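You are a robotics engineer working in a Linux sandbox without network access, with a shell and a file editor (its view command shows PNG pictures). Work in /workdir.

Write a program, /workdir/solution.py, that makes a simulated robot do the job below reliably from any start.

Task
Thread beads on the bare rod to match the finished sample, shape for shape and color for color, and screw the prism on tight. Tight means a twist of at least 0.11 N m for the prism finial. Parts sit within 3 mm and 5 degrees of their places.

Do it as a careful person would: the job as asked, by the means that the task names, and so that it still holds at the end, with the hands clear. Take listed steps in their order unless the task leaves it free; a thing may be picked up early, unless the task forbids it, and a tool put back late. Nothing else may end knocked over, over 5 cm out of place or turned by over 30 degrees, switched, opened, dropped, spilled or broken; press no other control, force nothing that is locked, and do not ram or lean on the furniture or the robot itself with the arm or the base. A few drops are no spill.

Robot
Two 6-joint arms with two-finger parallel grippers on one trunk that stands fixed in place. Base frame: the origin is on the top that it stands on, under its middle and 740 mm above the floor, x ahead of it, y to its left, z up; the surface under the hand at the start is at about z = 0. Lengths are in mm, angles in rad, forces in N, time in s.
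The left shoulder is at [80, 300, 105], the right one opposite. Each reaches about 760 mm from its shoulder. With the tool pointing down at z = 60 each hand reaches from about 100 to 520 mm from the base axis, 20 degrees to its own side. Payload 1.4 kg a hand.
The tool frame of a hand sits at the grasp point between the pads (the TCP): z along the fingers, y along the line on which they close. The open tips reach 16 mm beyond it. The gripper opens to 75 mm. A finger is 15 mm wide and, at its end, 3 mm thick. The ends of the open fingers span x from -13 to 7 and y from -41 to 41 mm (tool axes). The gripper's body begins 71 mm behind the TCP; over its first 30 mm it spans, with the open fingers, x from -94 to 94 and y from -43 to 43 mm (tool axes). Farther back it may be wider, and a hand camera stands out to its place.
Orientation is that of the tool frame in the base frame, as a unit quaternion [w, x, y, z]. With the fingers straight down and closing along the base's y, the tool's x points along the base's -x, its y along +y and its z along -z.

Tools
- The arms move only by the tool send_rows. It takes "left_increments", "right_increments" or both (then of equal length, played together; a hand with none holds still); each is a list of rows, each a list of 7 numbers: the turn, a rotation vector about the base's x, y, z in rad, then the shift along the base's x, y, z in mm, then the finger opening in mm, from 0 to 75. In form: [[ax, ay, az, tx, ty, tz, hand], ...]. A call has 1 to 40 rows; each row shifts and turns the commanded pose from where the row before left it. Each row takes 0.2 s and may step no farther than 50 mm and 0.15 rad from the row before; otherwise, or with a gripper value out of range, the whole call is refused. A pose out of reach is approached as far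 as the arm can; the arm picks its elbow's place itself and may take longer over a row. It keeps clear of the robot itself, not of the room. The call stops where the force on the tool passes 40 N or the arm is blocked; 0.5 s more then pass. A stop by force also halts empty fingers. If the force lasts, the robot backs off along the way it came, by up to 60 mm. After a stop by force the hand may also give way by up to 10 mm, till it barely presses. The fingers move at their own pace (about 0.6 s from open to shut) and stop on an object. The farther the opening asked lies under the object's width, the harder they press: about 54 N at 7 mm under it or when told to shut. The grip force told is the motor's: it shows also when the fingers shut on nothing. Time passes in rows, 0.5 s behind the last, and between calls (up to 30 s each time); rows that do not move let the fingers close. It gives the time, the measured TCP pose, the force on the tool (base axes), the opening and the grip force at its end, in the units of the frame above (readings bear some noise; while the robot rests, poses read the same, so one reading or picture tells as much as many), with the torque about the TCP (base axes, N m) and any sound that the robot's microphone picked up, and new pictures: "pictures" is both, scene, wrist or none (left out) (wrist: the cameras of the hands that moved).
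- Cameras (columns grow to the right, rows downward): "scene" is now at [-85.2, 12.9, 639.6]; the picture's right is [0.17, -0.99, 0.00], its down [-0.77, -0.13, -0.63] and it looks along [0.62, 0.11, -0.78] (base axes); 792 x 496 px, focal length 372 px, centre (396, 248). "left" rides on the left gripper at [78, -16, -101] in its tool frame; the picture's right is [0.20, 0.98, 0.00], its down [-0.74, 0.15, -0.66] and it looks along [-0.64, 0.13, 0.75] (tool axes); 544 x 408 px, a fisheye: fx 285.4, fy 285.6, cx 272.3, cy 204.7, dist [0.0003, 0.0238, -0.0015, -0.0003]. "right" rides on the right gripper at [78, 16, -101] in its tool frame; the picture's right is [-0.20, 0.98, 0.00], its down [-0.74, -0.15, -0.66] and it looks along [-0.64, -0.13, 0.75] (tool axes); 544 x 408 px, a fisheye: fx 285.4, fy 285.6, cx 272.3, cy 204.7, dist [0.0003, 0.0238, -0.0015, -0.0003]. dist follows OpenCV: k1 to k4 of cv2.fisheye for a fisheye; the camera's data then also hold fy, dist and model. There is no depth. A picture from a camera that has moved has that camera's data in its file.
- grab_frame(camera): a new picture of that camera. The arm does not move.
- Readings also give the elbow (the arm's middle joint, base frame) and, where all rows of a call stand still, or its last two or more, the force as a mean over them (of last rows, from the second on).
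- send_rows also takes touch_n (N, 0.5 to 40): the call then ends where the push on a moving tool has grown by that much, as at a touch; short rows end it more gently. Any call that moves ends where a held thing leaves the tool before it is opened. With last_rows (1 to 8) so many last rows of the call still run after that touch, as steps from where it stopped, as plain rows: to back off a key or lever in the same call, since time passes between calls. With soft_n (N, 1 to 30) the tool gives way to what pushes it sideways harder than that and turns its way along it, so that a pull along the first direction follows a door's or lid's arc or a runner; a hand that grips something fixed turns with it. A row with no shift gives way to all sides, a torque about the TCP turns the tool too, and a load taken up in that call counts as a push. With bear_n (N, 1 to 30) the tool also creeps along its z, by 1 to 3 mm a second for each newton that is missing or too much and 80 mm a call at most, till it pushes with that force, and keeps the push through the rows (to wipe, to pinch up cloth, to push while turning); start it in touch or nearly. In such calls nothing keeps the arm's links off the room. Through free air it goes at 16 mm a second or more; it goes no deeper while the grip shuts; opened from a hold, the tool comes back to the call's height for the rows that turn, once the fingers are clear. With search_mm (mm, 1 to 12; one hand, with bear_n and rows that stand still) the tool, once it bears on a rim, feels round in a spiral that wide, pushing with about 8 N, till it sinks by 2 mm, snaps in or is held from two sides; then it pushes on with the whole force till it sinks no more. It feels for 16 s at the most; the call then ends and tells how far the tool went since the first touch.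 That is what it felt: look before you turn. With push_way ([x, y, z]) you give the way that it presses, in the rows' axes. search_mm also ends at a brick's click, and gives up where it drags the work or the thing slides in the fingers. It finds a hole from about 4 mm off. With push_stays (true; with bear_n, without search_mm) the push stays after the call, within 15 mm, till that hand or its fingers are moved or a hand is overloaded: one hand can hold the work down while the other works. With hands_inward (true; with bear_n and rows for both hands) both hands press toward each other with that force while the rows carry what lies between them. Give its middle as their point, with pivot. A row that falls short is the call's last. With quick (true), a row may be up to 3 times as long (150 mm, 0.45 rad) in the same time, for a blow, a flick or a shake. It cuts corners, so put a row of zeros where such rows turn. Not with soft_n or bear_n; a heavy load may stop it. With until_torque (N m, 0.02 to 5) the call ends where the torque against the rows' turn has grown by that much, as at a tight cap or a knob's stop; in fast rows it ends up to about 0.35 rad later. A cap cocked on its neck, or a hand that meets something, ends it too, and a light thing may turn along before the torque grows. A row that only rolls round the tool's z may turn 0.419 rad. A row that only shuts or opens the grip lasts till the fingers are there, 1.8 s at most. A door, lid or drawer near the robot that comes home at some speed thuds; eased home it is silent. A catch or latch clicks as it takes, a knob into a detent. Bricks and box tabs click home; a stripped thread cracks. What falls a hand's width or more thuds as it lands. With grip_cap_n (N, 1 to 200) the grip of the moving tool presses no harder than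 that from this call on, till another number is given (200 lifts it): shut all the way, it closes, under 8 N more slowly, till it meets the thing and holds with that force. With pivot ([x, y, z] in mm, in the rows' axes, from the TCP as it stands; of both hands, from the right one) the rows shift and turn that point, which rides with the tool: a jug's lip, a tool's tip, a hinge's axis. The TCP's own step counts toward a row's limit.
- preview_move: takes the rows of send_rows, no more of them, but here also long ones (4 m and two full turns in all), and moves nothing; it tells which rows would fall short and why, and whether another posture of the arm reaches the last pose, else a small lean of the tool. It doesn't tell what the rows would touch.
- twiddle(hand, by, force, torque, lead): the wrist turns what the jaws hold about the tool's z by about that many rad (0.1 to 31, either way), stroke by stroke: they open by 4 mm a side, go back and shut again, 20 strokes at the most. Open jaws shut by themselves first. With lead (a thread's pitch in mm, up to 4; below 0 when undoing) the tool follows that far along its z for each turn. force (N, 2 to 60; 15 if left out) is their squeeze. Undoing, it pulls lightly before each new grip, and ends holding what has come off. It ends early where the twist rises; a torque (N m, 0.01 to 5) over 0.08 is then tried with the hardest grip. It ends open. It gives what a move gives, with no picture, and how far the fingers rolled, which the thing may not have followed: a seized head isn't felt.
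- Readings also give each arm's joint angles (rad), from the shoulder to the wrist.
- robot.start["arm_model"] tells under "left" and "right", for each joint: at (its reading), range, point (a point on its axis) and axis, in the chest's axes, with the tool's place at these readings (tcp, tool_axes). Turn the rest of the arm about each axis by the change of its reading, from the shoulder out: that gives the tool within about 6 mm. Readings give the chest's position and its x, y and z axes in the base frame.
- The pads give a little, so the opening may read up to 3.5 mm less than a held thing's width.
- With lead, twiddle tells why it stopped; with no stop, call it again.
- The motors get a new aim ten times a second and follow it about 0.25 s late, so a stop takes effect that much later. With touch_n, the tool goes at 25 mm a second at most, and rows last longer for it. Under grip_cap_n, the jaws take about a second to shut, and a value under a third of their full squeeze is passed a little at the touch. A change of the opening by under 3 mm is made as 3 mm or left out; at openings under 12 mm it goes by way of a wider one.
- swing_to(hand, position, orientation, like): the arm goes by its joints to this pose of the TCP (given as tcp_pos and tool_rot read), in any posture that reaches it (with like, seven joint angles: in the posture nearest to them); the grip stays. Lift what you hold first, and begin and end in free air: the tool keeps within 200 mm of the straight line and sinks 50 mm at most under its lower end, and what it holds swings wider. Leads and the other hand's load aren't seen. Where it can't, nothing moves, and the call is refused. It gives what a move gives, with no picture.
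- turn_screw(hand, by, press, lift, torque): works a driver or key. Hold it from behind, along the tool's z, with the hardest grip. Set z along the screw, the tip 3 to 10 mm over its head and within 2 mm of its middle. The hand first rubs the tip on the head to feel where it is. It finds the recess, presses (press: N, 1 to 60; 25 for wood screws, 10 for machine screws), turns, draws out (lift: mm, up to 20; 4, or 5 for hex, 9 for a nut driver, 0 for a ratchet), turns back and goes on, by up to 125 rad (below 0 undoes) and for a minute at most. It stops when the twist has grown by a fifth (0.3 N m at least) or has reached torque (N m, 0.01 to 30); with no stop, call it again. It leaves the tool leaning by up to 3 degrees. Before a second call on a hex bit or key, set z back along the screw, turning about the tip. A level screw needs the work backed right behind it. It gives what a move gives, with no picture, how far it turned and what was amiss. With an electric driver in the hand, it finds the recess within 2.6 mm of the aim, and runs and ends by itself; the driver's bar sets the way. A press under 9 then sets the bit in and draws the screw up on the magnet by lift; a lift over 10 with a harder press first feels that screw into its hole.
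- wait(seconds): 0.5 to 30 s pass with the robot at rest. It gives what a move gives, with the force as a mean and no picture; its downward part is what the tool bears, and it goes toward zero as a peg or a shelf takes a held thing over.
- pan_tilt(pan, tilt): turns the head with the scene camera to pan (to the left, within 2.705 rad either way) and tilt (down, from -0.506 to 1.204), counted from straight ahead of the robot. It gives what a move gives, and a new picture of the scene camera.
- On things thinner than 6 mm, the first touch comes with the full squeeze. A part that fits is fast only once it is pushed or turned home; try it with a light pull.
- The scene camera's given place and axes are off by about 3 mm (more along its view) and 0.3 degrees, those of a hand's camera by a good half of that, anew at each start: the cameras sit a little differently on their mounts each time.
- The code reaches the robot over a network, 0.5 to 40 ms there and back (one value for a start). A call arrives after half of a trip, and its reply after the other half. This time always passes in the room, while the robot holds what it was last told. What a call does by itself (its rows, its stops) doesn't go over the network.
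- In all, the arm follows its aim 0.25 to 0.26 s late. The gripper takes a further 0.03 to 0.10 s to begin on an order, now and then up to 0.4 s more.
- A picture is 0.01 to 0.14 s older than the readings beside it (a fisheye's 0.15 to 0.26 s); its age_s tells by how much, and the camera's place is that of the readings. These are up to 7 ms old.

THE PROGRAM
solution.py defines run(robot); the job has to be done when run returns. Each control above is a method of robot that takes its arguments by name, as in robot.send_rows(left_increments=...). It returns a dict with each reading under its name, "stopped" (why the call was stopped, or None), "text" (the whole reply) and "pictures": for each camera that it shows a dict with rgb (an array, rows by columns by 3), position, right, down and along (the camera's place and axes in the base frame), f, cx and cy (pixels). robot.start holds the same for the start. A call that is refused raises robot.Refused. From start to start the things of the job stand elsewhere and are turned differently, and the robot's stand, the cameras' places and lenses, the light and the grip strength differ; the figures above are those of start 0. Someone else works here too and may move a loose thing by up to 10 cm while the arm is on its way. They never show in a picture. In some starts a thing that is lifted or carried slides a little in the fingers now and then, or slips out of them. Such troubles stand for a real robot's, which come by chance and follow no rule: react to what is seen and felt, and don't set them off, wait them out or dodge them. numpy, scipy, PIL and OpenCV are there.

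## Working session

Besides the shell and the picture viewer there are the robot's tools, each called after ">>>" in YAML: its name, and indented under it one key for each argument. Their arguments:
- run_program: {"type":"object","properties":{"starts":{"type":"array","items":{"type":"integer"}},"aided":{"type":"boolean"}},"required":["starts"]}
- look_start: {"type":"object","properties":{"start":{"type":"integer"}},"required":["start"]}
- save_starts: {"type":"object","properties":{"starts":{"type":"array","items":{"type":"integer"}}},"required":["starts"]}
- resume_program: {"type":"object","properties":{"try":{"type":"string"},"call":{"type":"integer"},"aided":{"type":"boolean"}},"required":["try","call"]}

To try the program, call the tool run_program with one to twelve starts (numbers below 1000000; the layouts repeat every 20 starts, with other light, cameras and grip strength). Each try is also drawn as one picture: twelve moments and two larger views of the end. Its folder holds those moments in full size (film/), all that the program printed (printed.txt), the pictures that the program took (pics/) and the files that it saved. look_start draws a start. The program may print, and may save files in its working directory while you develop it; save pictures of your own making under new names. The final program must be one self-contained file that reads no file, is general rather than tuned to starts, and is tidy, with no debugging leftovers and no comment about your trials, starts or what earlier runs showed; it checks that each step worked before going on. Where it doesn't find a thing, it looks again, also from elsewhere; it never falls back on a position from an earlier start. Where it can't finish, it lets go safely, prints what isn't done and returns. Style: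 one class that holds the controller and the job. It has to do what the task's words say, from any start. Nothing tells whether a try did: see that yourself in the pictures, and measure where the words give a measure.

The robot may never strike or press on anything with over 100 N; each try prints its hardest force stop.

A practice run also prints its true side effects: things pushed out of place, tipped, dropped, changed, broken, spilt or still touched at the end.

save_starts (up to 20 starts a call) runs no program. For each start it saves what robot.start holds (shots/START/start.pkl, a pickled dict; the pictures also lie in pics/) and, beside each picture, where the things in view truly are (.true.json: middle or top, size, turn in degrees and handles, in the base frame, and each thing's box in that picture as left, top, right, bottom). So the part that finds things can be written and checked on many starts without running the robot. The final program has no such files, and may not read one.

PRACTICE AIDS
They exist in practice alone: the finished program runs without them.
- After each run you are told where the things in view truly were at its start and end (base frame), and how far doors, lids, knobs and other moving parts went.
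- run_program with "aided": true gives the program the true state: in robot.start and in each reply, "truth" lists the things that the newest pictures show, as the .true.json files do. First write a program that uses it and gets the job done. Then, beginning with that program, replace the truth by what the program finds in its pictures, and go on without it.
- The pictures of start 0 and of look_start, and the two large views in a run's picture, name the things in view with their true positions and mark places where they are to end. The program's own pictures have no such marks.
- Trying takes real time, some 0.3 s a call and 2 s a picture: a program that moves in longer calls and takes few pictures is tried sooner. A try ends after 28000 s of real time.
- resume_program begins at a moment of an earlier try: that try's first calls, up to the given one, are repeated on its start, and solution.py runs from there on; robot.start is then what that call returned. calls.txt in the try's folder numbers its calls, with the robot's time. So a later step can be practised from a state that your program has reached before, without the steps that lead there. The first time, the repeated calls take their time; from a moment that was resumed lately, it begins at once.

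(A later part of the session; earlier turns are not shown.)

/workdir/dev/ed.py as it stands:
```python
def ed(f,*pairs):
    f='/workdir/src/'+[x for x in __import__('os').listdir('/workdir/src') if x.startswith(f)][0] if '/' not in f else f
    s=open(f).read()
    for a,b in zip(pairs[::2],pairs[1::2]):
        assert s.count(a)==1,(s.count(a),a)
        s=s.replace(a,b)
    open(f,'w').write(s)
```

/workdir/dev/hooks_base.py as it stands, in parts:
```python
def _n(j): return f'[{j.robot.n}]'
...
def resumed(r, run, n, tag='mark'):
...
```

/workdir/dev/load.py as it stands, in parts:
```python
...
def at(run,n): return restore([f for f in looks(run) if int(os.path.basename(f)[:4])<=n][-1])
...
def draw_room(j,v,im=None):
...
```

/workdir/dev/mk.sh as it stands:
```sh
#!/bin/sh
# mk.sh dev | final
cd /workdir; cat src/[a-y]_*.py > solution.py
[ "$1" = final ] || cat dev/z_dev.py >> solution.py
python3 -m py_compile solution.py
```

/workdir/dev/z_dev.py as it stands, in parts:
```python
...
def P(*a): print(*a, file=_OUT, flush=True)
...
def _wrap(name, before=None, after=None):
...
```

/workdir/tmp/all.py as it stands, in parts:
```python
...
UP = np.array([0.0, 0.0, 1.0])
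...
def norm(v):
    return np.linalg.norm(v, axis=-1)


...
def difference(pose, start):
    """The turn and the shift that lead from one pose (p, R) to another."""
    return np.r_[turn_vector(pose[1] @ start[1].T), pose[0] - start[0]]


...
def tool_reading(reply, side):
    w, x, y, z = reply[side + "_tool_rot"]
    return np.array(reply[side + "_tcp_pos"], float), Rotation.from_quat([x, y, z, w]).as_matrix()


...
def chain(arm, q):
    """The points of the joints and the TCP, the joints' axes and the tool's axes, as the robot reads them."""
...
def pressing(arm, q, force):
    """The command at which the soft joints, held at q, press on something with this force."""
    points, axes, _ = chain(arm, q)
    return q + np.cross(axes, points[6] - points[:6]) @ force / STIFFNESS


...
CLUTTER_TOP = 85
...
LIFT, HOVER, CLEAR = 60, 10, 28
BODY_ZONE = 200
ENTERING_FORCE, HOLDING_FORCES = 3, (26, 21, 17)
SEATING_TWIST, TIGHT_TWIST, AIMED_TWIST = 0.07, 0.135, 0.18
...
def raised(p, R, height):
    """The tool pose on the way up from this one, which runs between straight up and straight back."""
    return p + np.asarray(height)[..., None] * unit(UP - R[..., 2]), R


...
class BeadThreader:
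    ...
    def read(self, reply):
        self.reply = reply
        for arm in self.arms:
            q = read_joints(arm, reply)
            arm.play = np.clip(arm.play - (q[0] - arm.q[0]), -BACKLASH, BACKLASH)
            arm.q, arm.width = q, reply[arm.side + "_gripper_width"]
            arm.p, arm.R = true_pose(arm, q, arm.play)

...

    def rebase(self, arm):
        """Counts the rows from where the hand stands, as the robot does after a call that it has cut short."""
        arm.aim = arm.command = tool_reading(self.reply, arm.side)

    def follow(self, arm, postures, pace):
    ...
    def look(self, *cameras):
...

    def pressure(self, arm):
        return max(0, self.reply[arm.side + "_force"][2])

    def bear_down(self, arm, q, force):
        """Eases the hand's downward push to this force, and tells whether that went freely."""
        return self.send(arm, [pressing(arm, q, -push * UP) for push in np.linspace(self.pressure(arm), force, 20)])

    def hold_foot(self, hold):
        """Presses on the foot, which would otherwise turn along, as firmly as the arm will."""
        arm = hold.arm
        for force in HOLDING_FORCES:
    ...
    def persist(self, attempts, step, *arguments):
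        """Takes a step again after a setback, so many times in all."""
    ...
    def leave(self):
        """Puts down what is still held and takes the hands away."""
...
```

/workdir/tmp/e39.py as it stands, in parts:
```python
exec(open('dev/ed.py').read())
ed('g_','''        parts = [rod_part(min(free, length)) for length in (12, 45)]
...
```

```bash
cd /workdir && cat runs/049_start218/printed.txt; python3 - <<'E'
import pickle,numpy as np
L=pickle.load(open('runs/049_start218/log.pkl','rb'))
last={}
for i,(n,k,o) in enumerate(L):
    cur={}
    for t in o.get('truth') or []:
        if 'cone' in t['name'] or 'faceted' in t['name']: cur.setdefault(t['name'],[]).append(tuple(t['centre']))
    for nm,c in cur.items():
        for x in c:
            if not any(np.linalg.norm(np.subtract(x,y))<3 for y in last.get(nm,[])):
                last.setdefault(nm,[]).append(x)
                if 'cone' in nm or x[2]<40: print(i+1,n,nm,x,o.get('right_tcp_pos'),(o.get('stopped') or '')[:60])
print(len(L))
E
grep -v 'stops so far' runs/049_start218/out.txt | tail -70 | cut -c1-220
```

```text
The sample, from the bottom: flat black, round violet, flat white, faceted blue, cube amber, barrel green, flat white, round pink, cube blue, faceted violet.
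A setback: the faceted blue bead left the fingers.
A setback: the faceted blue bead left the fingers.
A setback: no hand can get at the faceted blue bead.
A setback: no hand can get at the faceted blue bead.
A setback: no hand can get at the faceted blue bead.
A setback: no hand can get at the faceted blue bead.
A setback: no hand can get at the faceted blue bead.
A setback: no hand can get at the faceted blue bead.
A setback: no hand can get at the faceted blue bead.
A setback: no hand can get at the faceted blue bead.
A setback: no hand can get at the faceted blue bead.
A setback: no hand can get at the faceted blue bead.
A setback: no hand can get at the faceted blue bead.
A setback: no hand can get at the faceted blue bead.
Stopped, because no hand can get at the faceted blue bead. Not done: the faceted blue bead, the cube amber bead, the barrel green bead, the flat white bead, the round pink bead, the cube blue bead, the faceted violet bead, the prism.
1 send_rows faceted amethyst bead (118.0, -157.0, 13.0) [398.5, -296.4, 121.2] 
1 send_rows medium ring cone (312.0, -305.0, 34.0) [398.5, -296.4, 121.2] 
1 send_rows medium ring cone (242.0, -340.0, 34.0) [398.5, -296.4, 121.2] 
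1 send_rows short ring cone (317.0, -372.0, 26.0) [398.5, -296.4, 121.2] 
3 send_rows short ring cone (312.0, -440.0, 26.0) [434.9, -299.5, 367.1] 
4 send_rows tall ring cone (242.0, -410.0, 42.0) [326.7, -395.0, 439.6] 
5 pan_tilt faceted lapis bead (161.0, 337.0, 13.0) [326.9, -395.1, 439.2] 
287 send_rows faceted lapis bead (156.0, -449.0, 15.0) [326.4, -396.9, 438.5] stopped in row 39 (left hand): the held thing left the tool;
287 send_rows medium ring cone (255.0, -360.0, 34.0) [326.4, -396.9, 438.5] stopped in row 39 (left hand): the held thing left the tool;
288 send_rows faceted lapis bead (152.0, -452.0, 13.0) [326.5, -396.6, 438.5] 
343 send_rows faceted lapis bead (317.0, -470.0, 15.0) [258.4, -472.6, 173.0] stopped in row 6 (right hand): the held thing left the tool;
476
[342] TAKEN width 29.9 29.8 [-0.7 -0.   5.9]
  [343] TEXT ['stopped in row 6 (right hand): the held thing left the tool; the commanded pose is now the measured one']
  [343] !! send: the faceted blue bead left the fingers
[346] t=563 survey scene eye [-86.  -0. 634.] n=12 res [0.7 0.6 0.2] med 0.17 loose 10 former 6
[349] t=569 survey right eye [ 177. -484.  195.] n=2 res [0.5 0.4] med 0.44 loose 10 former 6
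[352] t=574 survey right eye [ 194. -508.  219.] n=2 res [0.6 0.4] med 0.47 loose 10 former 6
[355] t=580 survey right eye [ 223. -544.  211.] n=1 res [0.6] med 0.62 loose 10 former 6
[358] t=585 survey right eye [ 191. -530.  226.] n=1 res [0.4] med 0.41 loose 10 former 6
[361] t=591 survey right eye [ 209. -335.  230.] n=1 res [1.] med 1.04 loose 10 former 6
[365] t=601 survey left eye [337. 125. 210.] n=5 res [0.5 0.4 0.2] med 0.25 loose 10 former 6
[369] t=612 survey right eye [300.  60. 211.] n=5 res [0.8 0.6 0.5] med 0.53 loose 10 former 6
[373] t=621 survey left eye [357. 220. 295.] n=1 res [0.] med 0.03 loose 10 former 6
[377] t=631 survey left eye [309. 101. 235.] n=5 res [1.1 0.4 0.2] med 0.24 loose 10 former 6
[381] t=642 survey right eye [182. 125. 186.] n=7 res [1.1 0.5 0.3] med 0.17 loose 10 former 6
[384] t=650 survey right eye [311. -97. 237.] n=3 res [1.3 0.8 0.3] med 0.81 loose 10 former 6
[388] t=662 survey left eye [ 152. -100.  196.] n=5 res [1.4 1.2 0.8] med 0.81 loose 10 former 6
[391] t=670 survey left eye [328. 322. 241.] n=2 res [1.7 1.5] med 1.59 loose 10 former 6
[395] t=680 survey right eye [404. -90. 211.] n=1 res [0.2] med 0.19 loose 10 former 6
[399] t=689 survey left eye [358.  69. 236.] n=2 res [0.3 0.1] med 0.20 loose 10 former 6
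[402] t=696 survey left eye [385. 344. 246.] n=1 res [0.4] med 0.37 loose 10 former 6
[406] t=706 survey right eye [ 552. -282.  244.] n=1 res [0.4] med 0.42 loose 10 former 6
[409] t=712 survey right eye [ 365. -348.  204.] n=1 res [1.6] med 1.61 loose 10 former 6
[409] PUSH the faceted blue bead [ 318.9 -472.8   14.4] None
  [409] !! push_out: no hand can get at the faceted blue bead
[412] t=719 survey scene eye [-87.  -0. 634.] n=12 res [0.6 0.5 0.3] med 0.21 loose 10 former 6
[415] t=725 survey right eye [ 195. -497.  204.] n=2 res [0.2 0.2] med 0.21 loose 10 former 6
[415] PUSH the faceted blue bead [ 318.8 -472.7   14.4] None
  [415] !! push_out: no hand can get at the faceted blue bead
[418] t=732 survey scene eye [-87.  -0. 634.] n=12 res [0.5 0.4 0.3] med 0.19 loose 10 former 6
[421] t=738 survey right eye [ 138. -491.  209.] n=1 res [0.1] med 0.05 loose 10 former 6
[421] PUSH the faceted blue bead [ 318.8 -472.7   14.4] None
  [421] !! push_out: no hand can get at the faceted blue bead
[424] t=744 survey scene eye [-87.  -0. 634.] n=12 res [0.6 0.4 0.3] med 0.20 loose 10 former 6
[427] t=751 survey right eye [ 213. -536.  222.] n=1 res [0.4] med 0.40 loose 10 former 6
[427] PUSH the faceted blue bead [ 318.8 -472.7   14.4] None
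  [427] !! push_out: no hand can get at the faceted blue bead
[430] t=757 survey scene eye [-87.  -0. 634.] n=12 res [0.5 0.4 0.3] med 0.19 loose 10 former 6
[433] t=764 survey right eye [ 117. -504.  216.] n=1 res [0.1] med 0.08 loose 10 former 6
[433] PUSH the faceted blue bead [ 318.8 -472.7   14.4] None
  [433] !! push_out: no hand can get at the faceted blue bead
[436] t=770 survey scene eye [-87.  -0. 634.] n=12 res [0.6 0.4 0.3] med 0.18 loose 10 former 6
[439] t=776 survey right eye [ 222. -537.  212.] n=1 res [0.3] med 0.27 loose 10 former 6
[439] PUSH the faceted blue bead [ 318.8 -472.7   14.4] None
  [439] !! push_out: no hand can get at the faceted blue bead
[442] t=782 survey scene eye [-87.  -0. 634.] n=12 res [0.6 0.4 0.3] med 0.18 loose 10 former 6
[445] t=789 survey right eye [ 172. -524.  233.] n=2 res [0.2 0.1] med 0.17 loose 10 former 6
[445] PUSH the faceted blue bead [ 318.6 -472.6   14.4] None
  [445] !! push_out: no hand can get at the faceted blue bead
[448] t=796 survey scene eye [-87.  -0. 634.] n=12 res [0.6 0.4 0.3] med 0.19 loose 10 former 6
[451] t=802 survey right eye [ 166. -491.  207.] n=2 res [0.4 0.1] med 0.25 loose 10 former 6
[451] PUSH the faceted blue bead [ 318.6 -472.5   14.4] None
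  [451] !! push_out: no hand can get at the faceted blue bead
[454] t=808 survey scene eye [-87.  -0. 634.] n=12 res [0.6 0.4 0.3] med 0.18 loose 10 former 6
[457] t=815 survey right eye [ 196. -497.  203.] n=2 res [0.4 0.2] med 0.27 loose 10 former 6
[457] PUSH the faceted blue bead [ 318.5 -472.5   14.4] None
  [457] !! push_out: no hand can get at the faceted blue bead
[460] t=821 survey scene eye [-87.  -0. 634.] n=12 res [0.5 0.4 0.3] med 0.18 loose 10 former 6
[463] t=828 survey right eye [ 140. -508.  219.] n=1 res [0.3] med 0.27 loose 10 former 6
[463] PUSH the faceted blue bead [ 318.4 -472.5   14.4] None
  [463] !! push_out: no hand can get at the faceted blue bead
[466] t=834 survey scene eye [-87.  -0. 634.] n=12 res [0.5 0.4 0.3] med 0.17 loose 10 former 6
[469] t=840 survey right eye [ 213. -527.  214.] n=1 res [0.1] med 0.11 loose 10 former 6
[469] PUSH the faceted blue bead [ 318.4 -472.5   14.4] None
  [469] !! push_out: no hand can get at the faceted blue bead
[472] t=846 survey scene eye [-87.  -0. 634.] n=12 res [0.5 0.4 0.3] med 0.18 loose 10 former 6
[475] t=853 survey right eye [ 196. -503.  215.] n=2 res [0.3 0.1] med 0.21 loose 10 former 6
[475] PUSH the faceted blue bead [ 318.3 -472.5   14.4] None
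  [475] !! push_out: no hand can get at the faceted blue bead
  [475] !! mount_next: no hand can get at the faceted blue bead
calls 476 real 977 cpu 163
```

```bash
cd /workdir && grep -n "CELL" src/*.py | head -20; grep -n "def mark_clutter" -B22 -A50 src/d_*.py; sed -n 1,52p src/c_*.py
```

```text
src/d_finding.py:13:CELLS = table_grid(5, 0)
src/d_finding.py:172:    values = sample(view, project(view, CELLS))
src/d_finding.py:175:    odd &= (cv2.blur(np.float32(odd), (3, 3)) > 0.4) & (CELLS[..., 0] > 72)
src/d_finding.py:177:    odd[odd] = ~hidden(view.p, CELLS[odd], known, 0)
src/d_finding.py:181:        cells &= in_frame(view, CELLS)
src/d_finding.py:183:        occupied[cells] ^= ~hidden(view.p, CELLS[cells], arms, 0)
src/d_finding.py:187:    cells = CELLS[occupied][:, :2]
src/f_job.py:87:        self.occupied = (CELLS[..., 0] > 72) & (self.from_body(CELLS) > 150)
src/f_job.py:350:                self.occupied &= norm(CELLS - thing.p) > 45
148-    marble = np.float32((sample(view, project(view, grid))[..., 0] > 1.25 * mat_lightness(view)) & in_frame(view, grid))
149-    cover = 1.7 * cv2.blur(marble, (23, 23)) - 1.4 * cv2.blur(marble, (45, 45))
150-    feet = []
151-    for cell in peaks(cv2.blur(cover, (5, 5)), 0.3, 21, 10):
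152-        foot = max((fit([view], [(FOOT_FACE, "white")], grid[cell], yawed(yaw), [20, 20, 0, 0, 0, 0.3], 22)
153-                    for yaw in np.arange(0, 90, 10) * DEG), key=lambda found: found.match)
154-        column = np.linspace(foot.p, foot.p * LEVEL + ROD_TOP * UP, 100)
155-        foot.bare = fit([view], [rod_part(220)], column[-1], foot.R, [3, 3, 0, 0.02, 0.02, 0], 6).match > 0.4
156-        foot.beaded = sum(mask.mean() > 0.04 for mask in colour_masks(sample(view, project(view, column))).values()) > 2
157-        if foot.match > 0.5:
158-            feet.append(foot)
159-    return sorted(feet, key=lambda foot: -foot.match)
160-
161-
162-def find_wall(view):
163-    """How far ahead the table meets the wall."""
164-    x, y = np.meshgrid(np.arange(500, 900, 2.0), np.arange(-600, 600, 4.0), indexing="ij")
165-    light = np.log(5 + sample(view, project(view, np.stack([x, y, 0 * x], -1)))[..., 0])
166-    steps = np.abs(np.median(light[6:] - light[:-6], axis=1))
167-    return x[np.argmax(np.minimum(steps, 0.13)) + 5, 0]
168-
169-
170:def mark_clutter(view, room, occupied):
171-    """Marks the table's cells on which something unknown shows; those behind the arms stay as they were."""
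172-    values = sample(view, project(view, CELLS))
173-    light = values[..., 0] / (1.0 + cv2.medianBlur(np.uint8(np.minimum(values[..., 0], 255)), 45))
174-    odd = (light < 0.6) | (light > 1.3) | (norm(values[..., 1:]) > 4 + 0.05 * values[..., 0])
175-    odd &= (cv2.blur(np.float32(odd), (3, 3)) > 0.4) & (CELLS[..., 0] > 72)
176-    known = SimpleNamespace(blocks=np.add(room.blocks, [0, 0, 0, 0, 0, 14, 10]), balls=room.balls[:0])
177-    odd[odd] = ~hidden(view.p, CELLS[odd], known, 0)
178-    height, radius = room.balls[:, 2:].T
179-    for cells, size in ((odd & ~occupied, radius + height / 20),
180-                        (~odd & occupied, radius * np.minimum(1, 0.45 + height / 600))):
181-        cells &= in_frame(view, CELLS)
182-        arms = SimpleNamespace(blocks=[], balls=np.c_[room.balls[:, :3], size])
183-        occupied[cells] ^= ~hidden(view.p, CELLS[cells], arms, 0)
184-
185-
186-def clutter_blocks(occupied):
187-    cells = CELLS[occupied][:, :2]
188-    tiles, blocks = cells // 60 @ [1, 100], []
189-    for tile in np.unique(tiles):
190-        if (tiles == tile).sum() > 3:
191-            centre, size, angle = cv2.minAreaRect(np.float32(cells[tiles == tile]))
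192-            blocks.append(block(centre, CLUTTER_TOP, 4, angle * DEG, np.array(size) / 2))
193-    return blocks
194-
195-
196-def colour_at(views, p):
197-    """The colour of the bead that sits at p on a rod, seen from the side."""
198-    votes, lights = dict.fromkeys(HUES, 0.0), []
199-    for view in views:
200-        front = p + 11 * unit((view.p - p) * LEVEL) @ yawed(np.linspace(-0.7, 0.7, 9))
201-        values = sample(view, project(view, front + np.multiply.outer([[-1], [0], [1]], UP)))
202-        lights.append(np.median(values[..., 0]) / np.median(view.image[:int(view.centre[1]), :, 0]))
203-        for colour, mask in colour_masks(values).items():
204-            votes[colour] += mask.mean() / len(views)
205-    colour = max(votes, key=votes.get)
206-    return colour if votes[colour] > 0.35 else "white" if np.mean(lights) > 0.65 else "black"
207-
208-
209-def centre_on_column(view, p):
210-    """Shifts a side view so that the coloured beads of a column at p fall on its axis."""
211-    across, offsets = unit(np.cross(UP, view.p - p)), np.arange(-35, 35.1, 0.5)
212-    points = p * LEVEL + np.outer(offsets, across) + np.arange(SEAT, ROD_TOP)[:, None, None] * UP
213-    masks = colour_masks(sample(view, project(view, points[in_frame(view, points).all(1)])))
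214-    rows = np.vstack([mask for colour, mask in masks.items() if colour != "brass"])
215-    rows = rows[(rows.sum(1) > 36) & (rows.sum(1) < 72)]
216-    if len(rows):
217-        view.p = view.p - np.median(rows @ offsets / rows.sum(1)) * across
218-
219-
220-def read_stack(views, p):
# ---------------------------------------------------------------- keeping clear of things

# Balls (x, y, z, radius) in the tool's axes; a finger's y counts from its pad.
FINGER_BALLS = np.array([[2, 1.5, 10, 5.5], [1, 2.5, 0, 7], [-10, 2.5, -2, 7], [-2, 5, -18, 11], [-23, 5, -18, 11],
                         [-8, 9, -46, 18], [-48, 9, -46, 22], [-4, 4, -66, 14]])
HAND_BALLS = np.array([[-19, 22, -86, 30], [-19, -22, -86, 30], [-67, 22, -86, 30], [-67, -22, -86, 30],
                       [-80, 26, -68, 16], [-80, -26, -68, 16],
                       [-44, 0, -125, 36], [10, 0, -125, 18], [50, 0, -118, 18], [86, 0, -110, 20]])
# Each ball on the links: its place along the joints, how far it stands out along the fifth axis, its radius.
LINK_BALLS = np.array([[0.3, 0, 48], [1, 0, 55], [1.25, 0, 45], [1.5, 0, 45], [1.75, 0, 50], [2, 0, 68], [2.25, 0, 62],
                       [2.5, 0, 52], [2.75, 0, 52], [3, 0, 52], [4, 0, 56], [4, -72, 42]])
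JOINT_LEVERS = np.array([400, 450, 350, 220, 170, 130])
MARGIN = 22


def block(p, top, radius=0.0, yaw=0.0, half=(0.0, 0.0)):
    """An obstacle: an upright box with rounded sides that stands on the table."""
    return [p[0], p[1], yaw, *half, radius, top]


def in_batches(function, values, size):
    return np.concatenate([function(batch) for batch in np.array_split(values, 1 + len(values) // size)])


def block_gaps(points, blocks):
    x, y, yaw, half_x, half_y, radius, top = np.float32(blocks).reshape(-1, 7).T
    points = np.float32(points)
    dx, dy, over = points[..., :1] - x, points[..., 1:2] - y, points[..., 2:3] - top
    side = np.sqrt(np.maximum(np.abs(dx * np.cos(yaw) + dy * np.sin(yaw)) - half_x, 0) ** 2
                   + np.maximum(np.abs(dy * np.cos(yaw) - dx * np.sin(yaw)) - half_y, 0) ** 2) - radius
    return np.sqrt((np.maximum(side, 0) ** 2 + np.maximum(over, 0) ** 2).min(-1, initial=1e6))


def ball_gaps(balls, others):
    square = (balls[..., :3] ** 2).sum(-1)[..., None] + (others[..., :3] ** 2).sum(-1)[..., None, :]
    square = np.maximum(square - 2 * balls[..., :3] @ inverse(others[..., :3]), 0)
    return (np.sqrt(square) - others[..., None, :, 3]).min(-1, initial=1e3) - balls[..., 3]


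def arm_balls(arm, q, width):
    """Balls (x, y, z, radius) that cover the arm: links, hand, camera, fingers, and last what it holds."""
    points, R = true_chain(arm, q)
    finger = FINGER_BALLS + [0, width / 2, 0, 0]
    hand = HAND_BALLS + np.outer(HAND_BALLS[:, 0] > 30, [0, arm.eye[1], 0, 0])
    load = [] if arm.load is None else [[*arm.load.p, arm.load.size]]
    tool = np.vstack([hand, finger, finger * [1, -1, 1, 1], *load])
    links = np.maximum(1 - np.abs(LINK_BALLS[:, :1] - np.arange(7)), 0) @ points
    links += LINK_BALLS[:, 1:2] * (R @ yawed(-q[..., 5]))[..., None, :, 0]
    centres = np.concatenate([links, points[..., 6:, :] + tool[:, :3] @ inverse(R)], -2)
    return np.concatenate([centres, 0 * centres[..., :1] + np.r_[LINK_BALLS[:, 2], tool[:, 3]][:, None]], -1)
```

```bash
cd /workdir && sed -n 1,72p src/g_*.py; sed -n 95,235p src/g_*.py; sed -n 40,100p dev/load.py
```

```text
    # ------------------------------------------------------------ choosing and planning

    def wanted(self):
        """The loose thing that goes on the rod next, or None if none is known."""
        slots = self.pattern[len(self.stack):]
        if not slots:
            prisms = [thing for thing in self.loose if thing.kind == "prism"]
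            return max(prisms, key=lambda thing: thing.faith + thing.scores["prism"], default=None)
        slots = [slot for slot in slots if slot.colour == slots[0].colour]
        beads = [thing for thing in self.loose if thing.colour == slots[0].colour]
        misfit = np.full((len(slots), len(beads) + len(slots)), 0.15 if self.combed else 0.03)
        for i, slot in enumerate(slots):
            for k, bead in enumerate(beads):
                common = max(slot.scores[shape] + bead.scores[shape] for shape in bead.scores)
                misfit[i, k] = slot.scores[slot.shape] + 0.99 * bead.scores[bead.shape] - common - 0.002 * bead.faith
        choice = linear_sum_assignment(misfit)[1][0]
        return beads[choice] if choice < len(beads) else None

    def look_at(self, thing):
        """Looks at a loose thing from close by, and from a new side."""
        options = []
        for arm in self.arms:
            q, eyes = self.vantages(arm, thing.p, (160, 320), (30, 60), 25, thing)
            apart = np.subtract.outer(bearing(eyes - thing.p), thing.examined)
            novelty = (np.abs(np.sin(apart)) + 0.5 * np.abs(np.sin(apart / 2))).min(1, initial=1.4)
            merit = novelty - norm(eyes - thing.p) / 400 - unit(eyes - thing.p)[:, 2]
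            options += zip(merit, [arm] * len(q), q, bearing(eyes - thing.p))
        if options:
            _, arm, q, side = max(options, key=lambda option: option[0])
            thing.examined.append(side)
            self.park(self.other(arm))
            self.survey(self.look_from(arm, q))

    def examine(self, bead):
        """Looks at a coloured bead till its shape and the way of its hole are plain."""
        for _ in range(6):
            plain = hole_of(bead)[1] > 0.9 and any(weight > 0.5 for weight, _ in bead.fits.values())
            if plain or len(bead.examined) >= 5 or not any(bead is thing for thing in self.loose):
                return
            self.look_at(bead)

    def seek(self):
        """The thing that goes on next; the hands' cameras comb the table if the head does not see it."""
        colours = [slot.colour for slot in self.pattern[len(self.stack):][:1] if slot.colour in HUES]
        spots = [stand.p * LEVEL + 100 * unit(stand.p * LEVEL) + 13 * UP for stand in (self.rod, self.sample)]
        spots += [np.array([x, y, 13.0]) for x in (330, 540, 120) for y in (120, -120, 370, -370)]
        for spot in spots:
            for arm in sorted(self.arms, key=lambda arm: norm(arm.base - spot)):
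                for bead in self.loose:
                    if bead.colour in colours:
                        self.examine(bead)
                if self.combed or self.wanted() is not None:
                    return self.wanted()
                self.park(self.other(arm))
                q, eyes = self.vantages(arm, spot, (220, 420), (35, 85), 30)
                if len(q):
                    self.survey(self.look_from(arm, q[np.argmax(unit(eyes - spot)[:, 2])]))
        self.combed = True
        return self.seek()

    def rod_heading(self, arm, load):
        """The best heading at which this arm can put its load on the rod, and its merit (-inf if there is none)."""
        headings = bearing(self.rod.p - arm.base) + np.arange(-70, 71, 5) * DEG
        gaps = np.array([[-10 if load.thing.kind == "prism" else -50], [HOVER], [CLEAR]])
        q = solve(arm, *pose_on_rod(load, headings, self.rod_tip(), gaps))
        free, gap = slack(arm, q).min(0), clearance(arm, q, self.room(arm, self.rod, parked=True), 50).min(0)
        across = np.abs(np.sin(headings - bearing(self.rod.p - self.other(arm).base)))
        merit = np.where((free > 0.01) & (gap > 12), 10 * np.minimum(free, 0.2) + np.minimum(gap, 40) / 20 + across
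                         - 0.7 * np.abs(q[1, :, 4]), -np.inf)
        return headings[np.argmax(merit)], merit.max()

        p = thing.p + np.outer(offset, thing.R[:, 2]) - R @ PAD
        p[:, 2] = np.maximum(p[:, 2], thing.p[2] - extent(thing, UP) / 2 + 1.5 - (R @ TIP_CORNERS.T)[:, 2].min(1))
        opening = extent(thing, R[..., 1]).max() + 15
        above, merit = self.over_table(arm, p, R, room, opening)
        merit += 2 * np.exp(-norm((above - arm.q) * JOINT_LEVERS) / 40) - lying(thing) * np.abs(lean + 0.4) + offset / 6
        return [SimpleNamespace(arm=arm, p=p[i], R=R[i], above=above[i], merit=merit[i], opening=opening,
                                load=make_load(thing, p[i], R[i])) for i in np.argsort(-merit) if merit[i] > -np.inf]

    def permitted(self, grasp):
        """Whether the robot, which keeps clear of itself, would take the hand all the way down to a grasp."""
        if self.from_body(grasp.p) > BODY_ZONE:
            return True
        arm = grasp.arm
        for q in solve(arm, *raised(grasp.p, grasp.R, [0, LIFT / 2, LIFT])):
            points, _, axes = chain(arm, np.linspace(arm.q, q, 5)[1:])
            poses = [arm.command, *zip(points[:, 6], axes)]
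            rows = [np.r_[difference(b, a), min(75, grasp.opening + 6)].tolist() for a, b in zip(poses, poses[1:])]
            if "last pose" in self.robot.preview_move(**{arm.side + "_increments": rows})["text"]:
                return False
        return True

    def direct_grasp(self, thing, known_as):
        """The best grasp with which a thing can go straight to the rod, or None."""
        options = []
        for arm in self.arms:
            at_rod = {}
            for grasp in self.grasps(arm, thing, self.room(arm, known_as, parked=True)):
                key = tuple(np.round(grasp.load.R[:, 2], 2))
                if key not in at_rod:
                    at_rod[key] = self.rod_heading(arm, grasp.load)[1] if grasp.load.tries else -np.inf
                grasp.merit += at_rod[key]
                if grasp.merit > -np.inf:
                    options.append(grasp)
        return next(filter(self.permitted, sorted(options, key=lambda grasp: -grasp.merit)), None)

    def handy_place(self, arm, load):
        """A free place to put a load down, if possible one from which it can go straight to the rod."""
        room = self.room(arm, load.thing, parked=True)
        spots = self.random.uniform([130, -330, 0], [480, 330, 0], (4000, 3))
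        space = np.minimum(block_gaps(spots, room.blocks), 70) * (self.from_body(spots) > BODY_ZONE)
        spots, space = spots[space > 40][:500] + extent(load.thing, UP) / 2 * UP, space[space > 40][:500]
        R = attitude(bearing(spots - arm.base) + self.random.uniform(-2, 2, len(spots)), load.lean)
        p = spots - R @ load.p
        above, merit = self.over_table(arm, p, R, room, load.width + 15)
        merit, places = merit + space / 15, []
        for i in self.random.permutation(np.argsort(-merit)[:min(120, np.isfinite(merit).sum())])[:40]:
            moved = make_thing(load.thing.kind, load.thing.colour, spots[i], R[i] @ load.rest_axes)
            moved.shape, moved.scores = load.thing.shape, load.thing.scores
            then = self.direct_grasp(moved, load.thing)
            places.append(SimpleNamespace(p=p[i], R=R[i], above=above[i], thing=moved, useful=then is not None,
                                          merit=merit[i] + (then.merit if then else -10)))
            if sum(place.useful for place in places) == 8:
                break
        return max(places, key=lambda place: place.merit, default=None)

    def plan_grasp(self, thing):
        """The grasp that takes a thing to the rod or, where none does so well, to a handier place; or None."""
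        best = self.direct_grasp(thing, thing)
        if best is not None and best.merit > 6.5:
            return best
        for arm in self.arms:
            grasp = next(filter(self.permitted, self.grasps(arm, thing, self.room(arm, thing, parked=True))), None)
            if grasp:
                place = self.handy_place(arm, grasp.load)
                grasp.merit -= 0 if place and place.useful else 20
                if place and (best is None or grasp.merit > best.merit):
                    best, grasp.load.tries = grasp, 0
        return best

    def ways_out(self, thing):
        """The free shifts along the table after which a hand can get at a thing, each followed by its merit."""
        rooms = [(arm, self.room(arm, thing, parked=True)) for arm in self.arms]
        for length, heading in zip(*combinations([30, 55, 80, 120], np.arange(0, 360, 5) * DEG)):
            path = thing.p + np.r_[0, np.linspace(-26, length, 14)][:, None] * yawed(heading)[:, 0]
            gaps = np.minimum(block_gaps(path, rooms[0][1].blocks), self.from_body(path) - 45)
            if gaps.min() > min(gaps[0] - 2.5, 18):
                moved = SimpleNamespace(**{**vars(thing), "p": path[-1]})
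                merits = [grasp.merit for arm, room in rooms for grasp in self.grasps(arm, moved, room)]
                if merits:
                    yield np.r_[moved.p - thing.p, max(merits) + np.minimum(gaps, 35).mean() / 4 - length / 15]

    def plan_push(self, thing):
        """The best pose from which the fingertips can push a thing along one of its ways out, or None."""
        ways, pushes, uniform, count, opening = list(self.ways_out(thing)), [], self.random.uniform, 6000, 4
        for arm in self.arms if ways else ():
            way, merit = np.split(self.random.choice(ways, count), [3], axis=1)
            R = turn(uniform(-0.7, 0.7, (count, 3)) * LEVEL) @ attitude(uniform(-np.pi, np.pi, count), 0)
            middle = thing.p + uniform(-3, 3, (count, 3)) - R @ TIP_CORNERS.mean(0)
            back = uniform(24, 50, (count, 1))
            p, end = middle - back * unit(way), middle + way - 10 * unit(way)
            above, ease = self.over_table(arm, p, R, self.room(arm, parked=True), opening)
            room = self.room(arm, thing, parked=True)
            for place in np.linspace(p, end, 4)[1:]:
                free = ease > -np.inf
                ease[free] = np.minimum(ease[free], self.over_table(arm, place[free], R[free], room, opening)[1])
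            merit = ease + (merit - back / 15)[:, 0] - 6 * R[:, 2, 2] - np.abs((unit(way) * R[..., 1]).sum(1))
            pushes += [SimpleNamespace(arm=arm, p=p[i], R=R[i], above=above[i], merit=merit[i], opening=opening,
                                       end=end[i]) for i in np.argsort(-merit)[:12] if merit[i] > -np.inf]
        return next(filter(self.permitted, sorted(pushes, key=lambda push: -push.merit)), None)

    # ------------------------------------------------------------ taking and putting down

    def hover_over(self, touch):
        """Brings the fingertips to rest just over the place where they are to work."""
        touch.arm.opening = float(touch.opening)
        self.travel(touch.arm, touch.above)
        self.glide(touch.arm, touch.p + 8 * UP, touch.R, 10)
        self.settle(touch.arm, touch.p + 8 * UP, touch.R, 1.5, 3)

    def push_out(self, thing):
        """Pushes a thing with the fingertips from a place where no hand can grip it."""
        push = self.plan_push(thing)
        if push is None:
            raise RuntimeError(f"no hand can get at {name_of(thing)}")
        self.park(self.other(push.arm))
        self.hover_over(push)
        self.forget(thing)
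        if self.glide(push.arm, push.p, push.R, 3):
            self.glide(push.arm, push.end, push.R, 3)
        self.glide(push.arm, *raised(push.arm.p, push.R, LIFT), 10)

    def approach(self):
        """Brings a hand over the next thing and makes sure of it from close by; gives the grasp."""
        for attempt in range(8):
            thing = self.seek()
            if thing is None:
                break
            grasp = self.plan_grasp(thing)
            if grasp is None:
                self.look_at(thing)
                if self.wanted() is thing and self.plan_grasp(thing) is None:
                    self.push_out(thing)
                self.overview()
                continue
            arm, posture = grasp.arm, grasp.above
            self.park(self.other(arm))
            view = self.look_from(arm, posture, grasp.opening)
            self.survey(view)
            if view.key not in thing.fits and not self.sight_loose(view, thing, 14, 0.5):
                self.forget(thing)
                self.overview()
def plane(v,o,ex,ey,r,k=10,step=5,gain=1):
    x,y=np.meshgrid(np.arange(r[0],r[1],1/k),np.arange(r[2],r[3],1/k))
    im=cv2.remap(to_bgr(v),np.float32(project(v,o+x[...,None]*ex+y[...,None]*ey)),None,cv2.INTER_CUBIC); im=np.clip(im*float(gain),0,255).astype(np.uint8)
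    for a in range(r[0],r[1],step):
        for b in range(r[2],r[3],step): cv2.circle(im,(int((a-r[0])*k),int((b-r[2])*k)),2 if a%(2*step)==0==b%(2*step) else 1,(0,0,255) if a==0 or b==0 else (0,255,0),-1)
    return im
def restore(path):
    d=pickle.load(open(path,'rb')); j=BeadThreader.__new__(BeadThreader); j.__dict__.update(d['state']); j.reply=d['reply']; j.T=d['truth']; views=[]
    if int(path.split('runs/')[1][:3])<=32:
        for a in j.arms: a.errors=a.errors.copy(); a.errors[6:9]-=a.errors[3]*np.array([210,0,-45])
    for w,png in zip(d.get('views',[]),d.get('png',[])):
        v=make_view(dict(rgb=cv2.imdecode(png,1),position=[0,0,0],right=[1,0,0],down=[0,1,0],along=[0,0,1],f=1,cx=0,cy=0)); vars(v).update(w); views.append(v)
    return j,views
def looks(run): return sorted(glob.glob(f'/workdir/runs/{run}/st/*_look.pkl'))
def at(run,n): return restore([f for f in looks(run) if int(os.path.basename(f)[:4])<=n][-1])
COL={'onyx':'black','moonstone':'white','amethyst':'violet','lapis':'blue','amber':'amber','jade':'green','rose':'pink'}
def draw_room(j,v,im=None):
    im=to_bgr(v) if im is None else im
    for b in j.clutter:
        c=np.array([[1,1,0],[1,-1,0],[-1,-1,0],[-1,1,0]])*[b[3]+b[5],b[4]+b[5],0]@yawed(b[2]).T+[b[0],b[1],0]
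        cv2.polylines(im,[project(v,c).round().astype(np.int32)],True,(0,0,255))
    for t in j.loose:
        for V in ([NUT,GLASS] if t.kind=='prism' else [SHAPES[t.shape].vertices]):
            for u in outline(v,V@t.R.T+t.p,16)[1]: cv2.circle(im,tuple(u.round().astype(int).tolist()),1,(0,255,255),-1)
    return im
class Refused(Exception): pass
```

```bash
cd /workdir && cat > tmp/v.py <<'E'
exec(open('/workdir/dev/load.py').read())
j,(v,)=at('049_start218',412)
a=draw_room(j,v)
a=cv2.resize(a[100:400,450:792],None,fx=2,fy=2)
j2,(w,)=at('049_start218',415)
b=cv2.resize(draw_room(j2,w),(800,600))
cv2.imwrite('tmp/m.png',np.hstack([a,b]))
print(CLUTTER_TOP); print([ (t['name'],t['centre'],t.get('size')) for n in j.T for t in j.T[n] if 'bead' not in n])
E
python3 tmp/v.py
```

```text
85
[('marble foot', [284.0, 7.0, 132.0], [110.0, 110.0, 264.0]), ('prism finial', [398.0, 78.0, 17.0], [34.0, 34.0, 60.0]), ('square post', [392.0, -370.0, 14.0], [28.0, 28.0, 164.0]), ('medium ring cone', [255.0, -360.0, 34.0], [30.0, 31.0, 68.0]), ('short ring cone', [317.0, -372.0, 26.0], [30.0, 31.0, 52.0]), ('short ring cone', [313.0, -438.0, 26.0], [30.0, 31.0, 52.0]), ('bangle bar', [472.0, -410.0, 23.0], [256.0, 46.0, 46.0]), ('finished sample', [563.0, 141.0, 158.0], [110.0, 110.0, 316.0]), ('tall ring cone', [242.0, -410.0, 42.0], [30.0, 31.0, 84.0]), ('supply carton', [657.0, 540.0, 40.0], [160.0, 120.0, 80.0])]
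```

View /workdir/tmp/m.png

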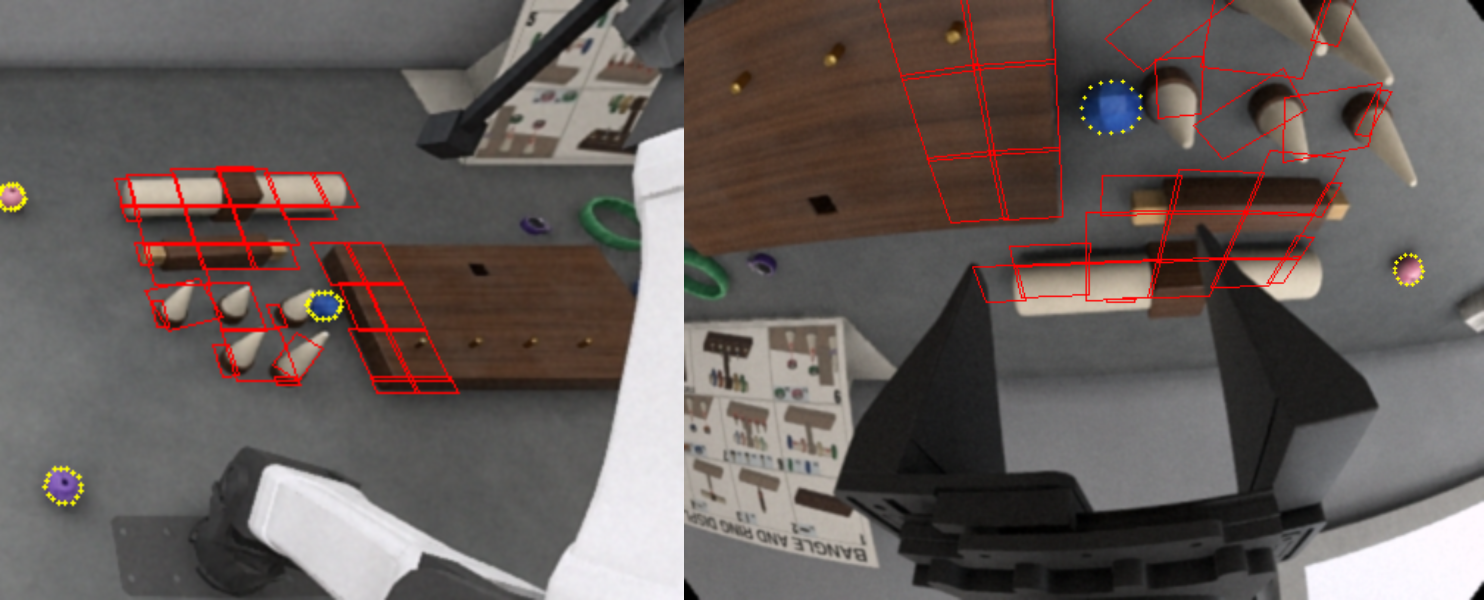

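```bash
cd /workdir && cat dev/slips.py; python3 dev/slips.py runs/03[5-9]_start* runs/04[029]_start* 2>&1 | cut -c1-200 | tail -50; sed -n 235,329p src/g_*.py
```

```text
import pickle,sys,glob,numpy as np
for run in sys.argv[1:]:
    try: L=pickle.load(open(f'{run}/log.pkl','rb'))
    except Exception: continue
    for i,(n,k,o) in enumerate(L):
        if 'left the tool' in o['text']:
            h='left' if 'left_increments' in k else 'right'; p=np.array(o[h+'_tcp_pos'])
            g=max(m for m in range(i) if L[m][1].get('grip_cap_n')==40); pg=np.array(L[g][2][h+'_tcp_pos'])
            def T(a,b,step):
                for m in range(a,b,step):
                    for t in L[m][2].get('truth') or []: yield m,t
            name=next((t['name'] for m,t in T(g,0,-1) if np.linalg.norm(np.array(t['centre'])-pg)<30),'?')
            after=[(m-i,t['centre']) for m,t in T(i,min(i+6,len(L)),1) if t['name']==name]
            print(run[-11:],i+1,'+',i-g,name,'w',L[g][2][h+'_gripper_width'],'F',L[g][2][h+'_grasp_force'],o['text'].split('\n')[0][:18],'of',len(k[h+'_increments']),'at',p.round(),after[:2] if 'moon' in name else after[:1],after[-1:])
035_start56 353 + 2 barrel jade bead w 23.0 F 35.5 t: 562.0 of 14 at [429. -59. 227.] [(0, [532.0, 82.0, 12.0])] [(5, [532.0, 82.0, 12.0])]
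036_start56 353 + 2 barrel jade bead w 23.0 F 35.5 t: 562.0 of 14 at [429. -59. 227.] [(0, [532.0, 82.0, 12.0])] [(5, [532.0, 82.0, 12.0])]
037_start56 353 + 2 barrel jade bead w 23.0 F 35.5 t: 562.0 of 14 at [429. -59. 227.] [(0, [532.0, 82.0, 12.0])] [(5, [532.0, 82.0, 12.0])]
038_start56 353 + 2 barrel jade bead w 23.0 F 35.5 t: 562.0 of 14 at [429. -59. 227.] [(0, [532.0, 82.0, 12.0])] [(5, [532.0, 82.0, 12.0])]
39_start123 594 + 1 prism finial w 31.0 F 34.4 t: 907.6 of 7 at [ 295. -203.   71.] [(0, [293.0, -214.0, 16.0])] [(5, [293.0, -214.0, 16.0])]
39_start128 528 + 2 faceted amethyst bead w 29.9 F 36.6 t: 803.5 of 13 at [316.  37. 296.] [(0, [416.0, -311.0, 16.0])] [(5, [417.0, -294.0, 15.0])]
39_start130 294 + 2 flat moonstone bead w 35.6 F 39.1 t: 379.3 of 22 at [387. 223. 392.] [(0, [485.0, 96.0, 17.0]), (0, [409.0, 256.0, 7.0])] [(5, [363.0, 200.0, 7.0])]
49_start123 105 + 2 flat onyx bead w 35.6 F 35.3 t: 198.6 of 16 at [ 239. -116.  331.] [(0, [250.0, -145.0, 7.0])] [(5, [250.0, -145.0, 7.0])]
49_start130 144 + 2 round amethyst bead w 29.4 F 36.0 t: 261.5 of 21 at [414. 248. 278.] [(0, [266.0, 313.0, 17.0])] [(5, [259.0, 317.0, 15.0])]
49_start135 414 + 2 round rose quartz bead w 29.4 F 32.3 t: 680.4 of 13 at [284.  -4. 289.] [(0, [259.0, -47.0, 15.0])] [(5, [259.0, -47.0, 15.0])]
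49_start218 287 + 2 faceted lapis bead w 29.9 F 34.5 t: 462.6 of 40 at [ 239. -128.  119.] [(0, [156.0, -449.0, 15.0])] [(5, [152.0, -452.0, 13.0])]
49_start218 343 + 2 faceted lapis bead w 29.9 F 34.2 t: 558.6 of 24 at [ 258. -473.  173.] [(0, [317.0, -470.0, 15.0])] [(5, [317.0, -470.0, 15.0])]
                self.overview()
            elif (self.seek() if attempt < 4 else self.wanted()) is thing:
                grasp = self.plan_grasp(thing)
                if grasp and grasp.arm is arm and norm((grasp.above - arm.q) * JOINT_LEVERS) < 90:
                    return grasp
                if attempt in (2, 3):
                    arm.failed.append(posture)
        raise RuntimeError("the next piece was not found")

    def take(self, grasp):
        arm, thing = grasp.arm, grasp.load.thing
        arm.opening = float(grasp.opening)
        self.travel(arm, grasp.above)
        for height, tolerance in ((32, 2), (6, 1.5), (0, 0.9)):
            p, R = raised(grasp.p, grasp.R, height)
            if not self.glide(arm, p, R, 10) or norm(arm.p - p) > 9 or self.settle(arm, p, R, tolerance, 3) > 5:
                break
        else:
            self.grip(arm, 0, 40)
            if -7 < arm.width - grasp.load.width < 5:
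                self.forget(thing)
                arm.load = grasp.load
                arm.load.p = (thing.p - arm.p) @ arm.R * [1, 0, 1]
            else:
                self.grip(arm, grasp.opening)
        self.glide(arm, *raised(grasp.p, grasp.R, LIFT))
        if arm.load is None:
            arm.failed.append(grasp.above)
            raise RuntimeError(f"the fingers did not get hold of {name_of(thing)}")
        return arm

    def put_down(self, arm):
        load, arm.load = arm.load, None
        place = self.handy_place(arm, load)
        arm.load = load
        if place is None:
            raise RuntimeError(f"there is no free place for {name_of(load.thing)}")
        self.travel(arm, place.above)
        self.glide(arm, place.p + 10 * UP, place.R)
        self.settle(arm, place.p + 10 * UP, place.R, 2, 3)
        self.glide(arm, place.p - 2 * UP, place.R, 3)
        arm.load = None
        self.grip(arm, load.width + 15)
        self.loose.append(place.thing)
        self.glide(arm, *raised(place.p, place.R, LIFT))

    # ------------------------------------------------------------ threading

    def watch_from_side(self, holder):
        """Brings the other hand's camera to where it sees the rod's tip across the holder's line of sight."""
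        arm, tip = self.other(holder), self.rod_tip()
        q, eyes = self.vantages(arm, tip, (170, 400), (2, 18), 25, self.rod)
        if not len(q):
            raise RuntimeError("there is no place to watch the rod from")
        along = unit((eyes - tip) * LEVEL) @ unit((eye_pose(holder, holder.q)[0] - tip) * LEVEL)
        arm.opening = 75.0
        self.travel(arm, q[np.argmin(norm(eyes - tip) + 300 * (along - 0.15) ** 2)])

    def measure_rod(self, views, tip):
        """Finds the rod's tip in the hands' pictures, and shifts the views to agree on it."""
        free = ROD_TOP - self.stack_top() - 1
        parts, span = [rod_part(min(free, length)) for length in (12, 45)], np.inf
        if free < 20:
            top = self.stack[-1]
            parts = [(SHAPES[top.shape].vertices @ top.R.T + (top.p[2] - ROD_TOP) * UP, top.colour)]
            span = free + length_of(top) - 4
        rod = fit(views, parts, tip * LEVEL + ROD_TOP * UP, np.eye(3), [4, 4, 0, 0.004, 0.004, 0.1], 10, span)
        rod = fit(views, parts, rod.p, rod.R, [3, 3, 2, 0.004, 0.004, 0.1], 2, span)
        for view in views:
            single = fit([view], parts, rod.p, rod.R, [1, 1, 2, 0, 0, 0], 2, span)
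            if single.match < 0.3:
                raise RuntimeError("the rod is not where it stood")
            view.shift = rod.p - single.p
            view.p = view.p + view.shift
        return rod.p if free >= 20 else fit(views, [(rod_part(free)[0], None)], rod.p, rod.R, [0.7, 0.7, 0, 0, 0, 0]).p

    def measure_load(self, arm, views, reach, slides=(0,)):
        """Finds how the load, which may have slid down, sits in the fingers; gives the middle of its lower end."""
        load, thing = arm.load, arm.load.thing
        vertices = NUT if thing.kind == "prism" else SHAPES[thing.shape].vertices
        part = vertices, thing.colour if thing.colour in HUES else None
        p, R, spread = arm.p + arm.R @ load.p, arm.R @ load.R, [3, 3, 3, 0.015, 0.015, 0.05]
        found = max((fit(views, [part], p - slide * UP, R, spread, reach) for slide in slides),
                    key=lambda found: found.match - 0.005 * norm(found.p - p))
        if found.match < 0.25:
            raise RuntimeError(f"{name_of(thing)} does not show in the fingers")
        load.p, load.R = (found.p - arm.p) @ arm.R, arm.R.T @ found.R
        return found.p - found.R[:, 2] * length_of(thing) / 2

    def enter(self, arm, heading, tip, depth):
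        """Lowers the load till it is this deep over the tip; where it sticks in its mouth, pushes straight down."""
        p, R = pose_on_rod(arm.load, heading, tip, 0)
        self.glide(arm, p + 2.5 * UP, R, 3)
        self.settle(arm, p + 2.5 * UP, R, 0.6, 6)
        sunk, entered, push = -2, -2, np.zeros(3)
```

```bash
cd /workdir && cat dev/ed.py && python3 - <<'E'
exec(open('dev/ed.py').read())
ed('f_','''    def rebase(self, arm):
        """Counts the rows from where the hand stands, as the robot does after a call that it has cut short."""
        arm.aim = arm.command = tool_reading(self.reply, arm.side)
''','''    def pressure(self, arm):
        """How hard a hand pushes down, if that stands out from the reading's noise."""
        reading = self.reply[arm.side + "_force"][2]
        return reading if reading > FORCE_NOISE else 0.0

    def rebase(self, arm):
        """Counts the rows from the command that holds the hand as it is, as the robot does after a call cut short."""
        points, _, R = chain(arm, pressing(arm, arm.q, -self.pressure(arm) * UP))
        arm.aim = arm.command = points[6], R
''','ENTERING_FORCE, HOLDING_FORCES = 3, (26, 21, 17)','FORCE_NOISE, ENTERING_FORCE, HOLDING_FORCES = 4.5, 3, (25, 21, 17)')
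ed('g_','''    def pressure(self, arm):
        return max(0, self.reply[arm.side + "_force"][2])

''','')
E
cat > tmp/est2.py <<'E'
exec(open('/workdir/dev/load.py').read())
D=[]
for f in sorted(glob.glob('runs/049_start1*/st/*0_look.pkl')):
    d=pickle.load(open(f,'rb'))
    for a in d['state']['arms']:
        pts,_,R=chain(a,a.q); D.append(difference((pts[6],R),tool_reading(d['reply'],a.side)))
D=np.array(D); print(len(D),np.abs(D).max(0)*[57,57,57,1,1,1],D.std(0)*[57,57,57,1,1,1])
E
python3 tmp/est2.py
```

```text
def ed(f,*pairs):
    f='/workdir/src/'+[x for x in __import__('os').listdir('/workdir/src') if x.startswith(f)][0] if '/' not in f else f
    s=open(f).read()
    for a,b in zip(pairs[::2],pairs[1::2]):
        assert s.count(a)==1,(s.count(a),a)
        s=s.replace(a,b)
    open(f,'w').write(s)
238 [0.17 0.18 0.19 0.28 0.26 0.18] [0.05 0.05 0.06 0.09 0.09 0.06]
```

```bash
cd /workdir && cat dev/hooks_normal.py; ls runs/049_start129/st | grep mark | tail -2; cat > dev/hooks.py <<'E'
exec(open('/workdir/dev/hooks_base.py').read())
HOLDING_FORCES = (27, 21, 17)
def main(r):
    j = resumed(r, '049_start129', 667)
    _wrap('bear_down', after=lambda j, ok, arm, q, f: P(_n(j), 'BEAR', f, ok, arm.p, j.reply[arm.side + '_force'], difference(arm.command, tool_reading(j.reply, arm.side))))
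    _wrap('release_foot', after=lambda j, ok, h: P(_n(j), 'RELEASED', h.arm.p - raised(h.p, h.R, LIFT)[0], difference(h.arm.command, tool_reading(j.reply, h.arm.side))))
    BeadThreader.turn_prism = lambda j, plan: j.look(j.head)
    j.persist(4, j.screw)
    j.leave()
    j.look(j.head)
E
sh dev/mk.sh dev
```

```text
exec(open('/workdir/dev/hooks_base.py').read())
def main(r): BeadThreader(r).run()
0616_mark.pkl
0667_mark.pkl
```

>>> resume_program:
  try: "049_start129"
  call: 667
  aided: true

```text
start 129: the program ran to its end; ended at 997 s after 19 calls; force stops 0; side effects: none; picture: runs/050_start129/film.png
truly, at the start (base frame, mm): marble foot middle [330.0, 19.0, 132.0], turned 82.0 degrees; flat onyx bead middle [499.0, -142.0, 7.0], turned -41.0 degrees; round amethyst bead middle [213.0, 200.0, 14.0], turned 158.0 degrees; flat moonstone bead middle [197.0, -240.0, 7.0], turned -54.0 degrees; faceted lapis bead middle [258.0, -83.0, 13.0], turned -124.0 degrees; cube amber bead middle [124.0, 177.0, 11.0], turned 121.0 degrees; barrel jade bead middle [208.0, 0.0, 13.0], turned 102.0 degrees; flat moonstone bead middle [354.0, 133.0, 7.0], turned 0.0 degrees; round rose quartz bead middle [265.0, -225.0, 14.0], turned 50.0 degrees; cube lapis bead middle [204.0, 82.0, 11.0], turned -68.0 degrees; faceted amethyst bead middle [52.0, -94.0, 13.0], turned -63.0 degrees; prism finial middle [134.0, 51.0, 17.0], turned -102.0 degrees; medium ring cone middle [262.0, -405.0, 34.0], turned -90.0 degrees; square post middle [342.0, -470.0, 14.0], turned 4.0 degrees; round jade bead middle [354.0, -118.0, 14.0], turned -154.0 degrees; barrel amber bead middle [273.0, 139.0, 13.0], turned -53.0 degrees
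truly, at the end (base frame, mm): marble foot middle [330.0, 19.0, 132.0], turned 82.0 degrees; flat onyx bead middle [330.0, 19.0, 43.0], turned -18.0 degrees; round amethyst bead middle [330.0, 19.0, 64.0], turned 141.0 degrees; flat moonstone bead middle [330.0, 19.0, 172.0], turned -33.0 degrees; faceted lapis bead middle [330.0, 19.0, 104.0], turned -166.0 degrees; cube amber bead middle [330.0, 19.0, 128.0], turned 89.0 degrees; barrel jade bead middle [330.0, 19.0, 152.0], turned 113.0 degrees; flat moonstone bead middle [330.0, 19.0, 84.0], turned -21.0 degrees; round rose quartz bead middle [330.0, 19.0, 193.0], turned 76.0 degrees; cube lapis bead middle [330.0, 19.0, 217.0], turned -1.0 degrees; faceted amethyst bead middle [330.0, 19.0, 241.0], turned 66.0 degrees; prism finial middle [330.0, 19.0, 289.0], turned -129.0 degrees; medium ring cone middle [262.0, -405.0, 34.0], turned -90.0 degrees; square post middle [342.0, -470.0, 14.0], turned 4.0 degrees; short ring cone middle [267.0, -472.0, 26.0], turned -90.0 degrees; bangle bar middle [422.0, -510.0, 23.0], turned -88.0 degrees
```

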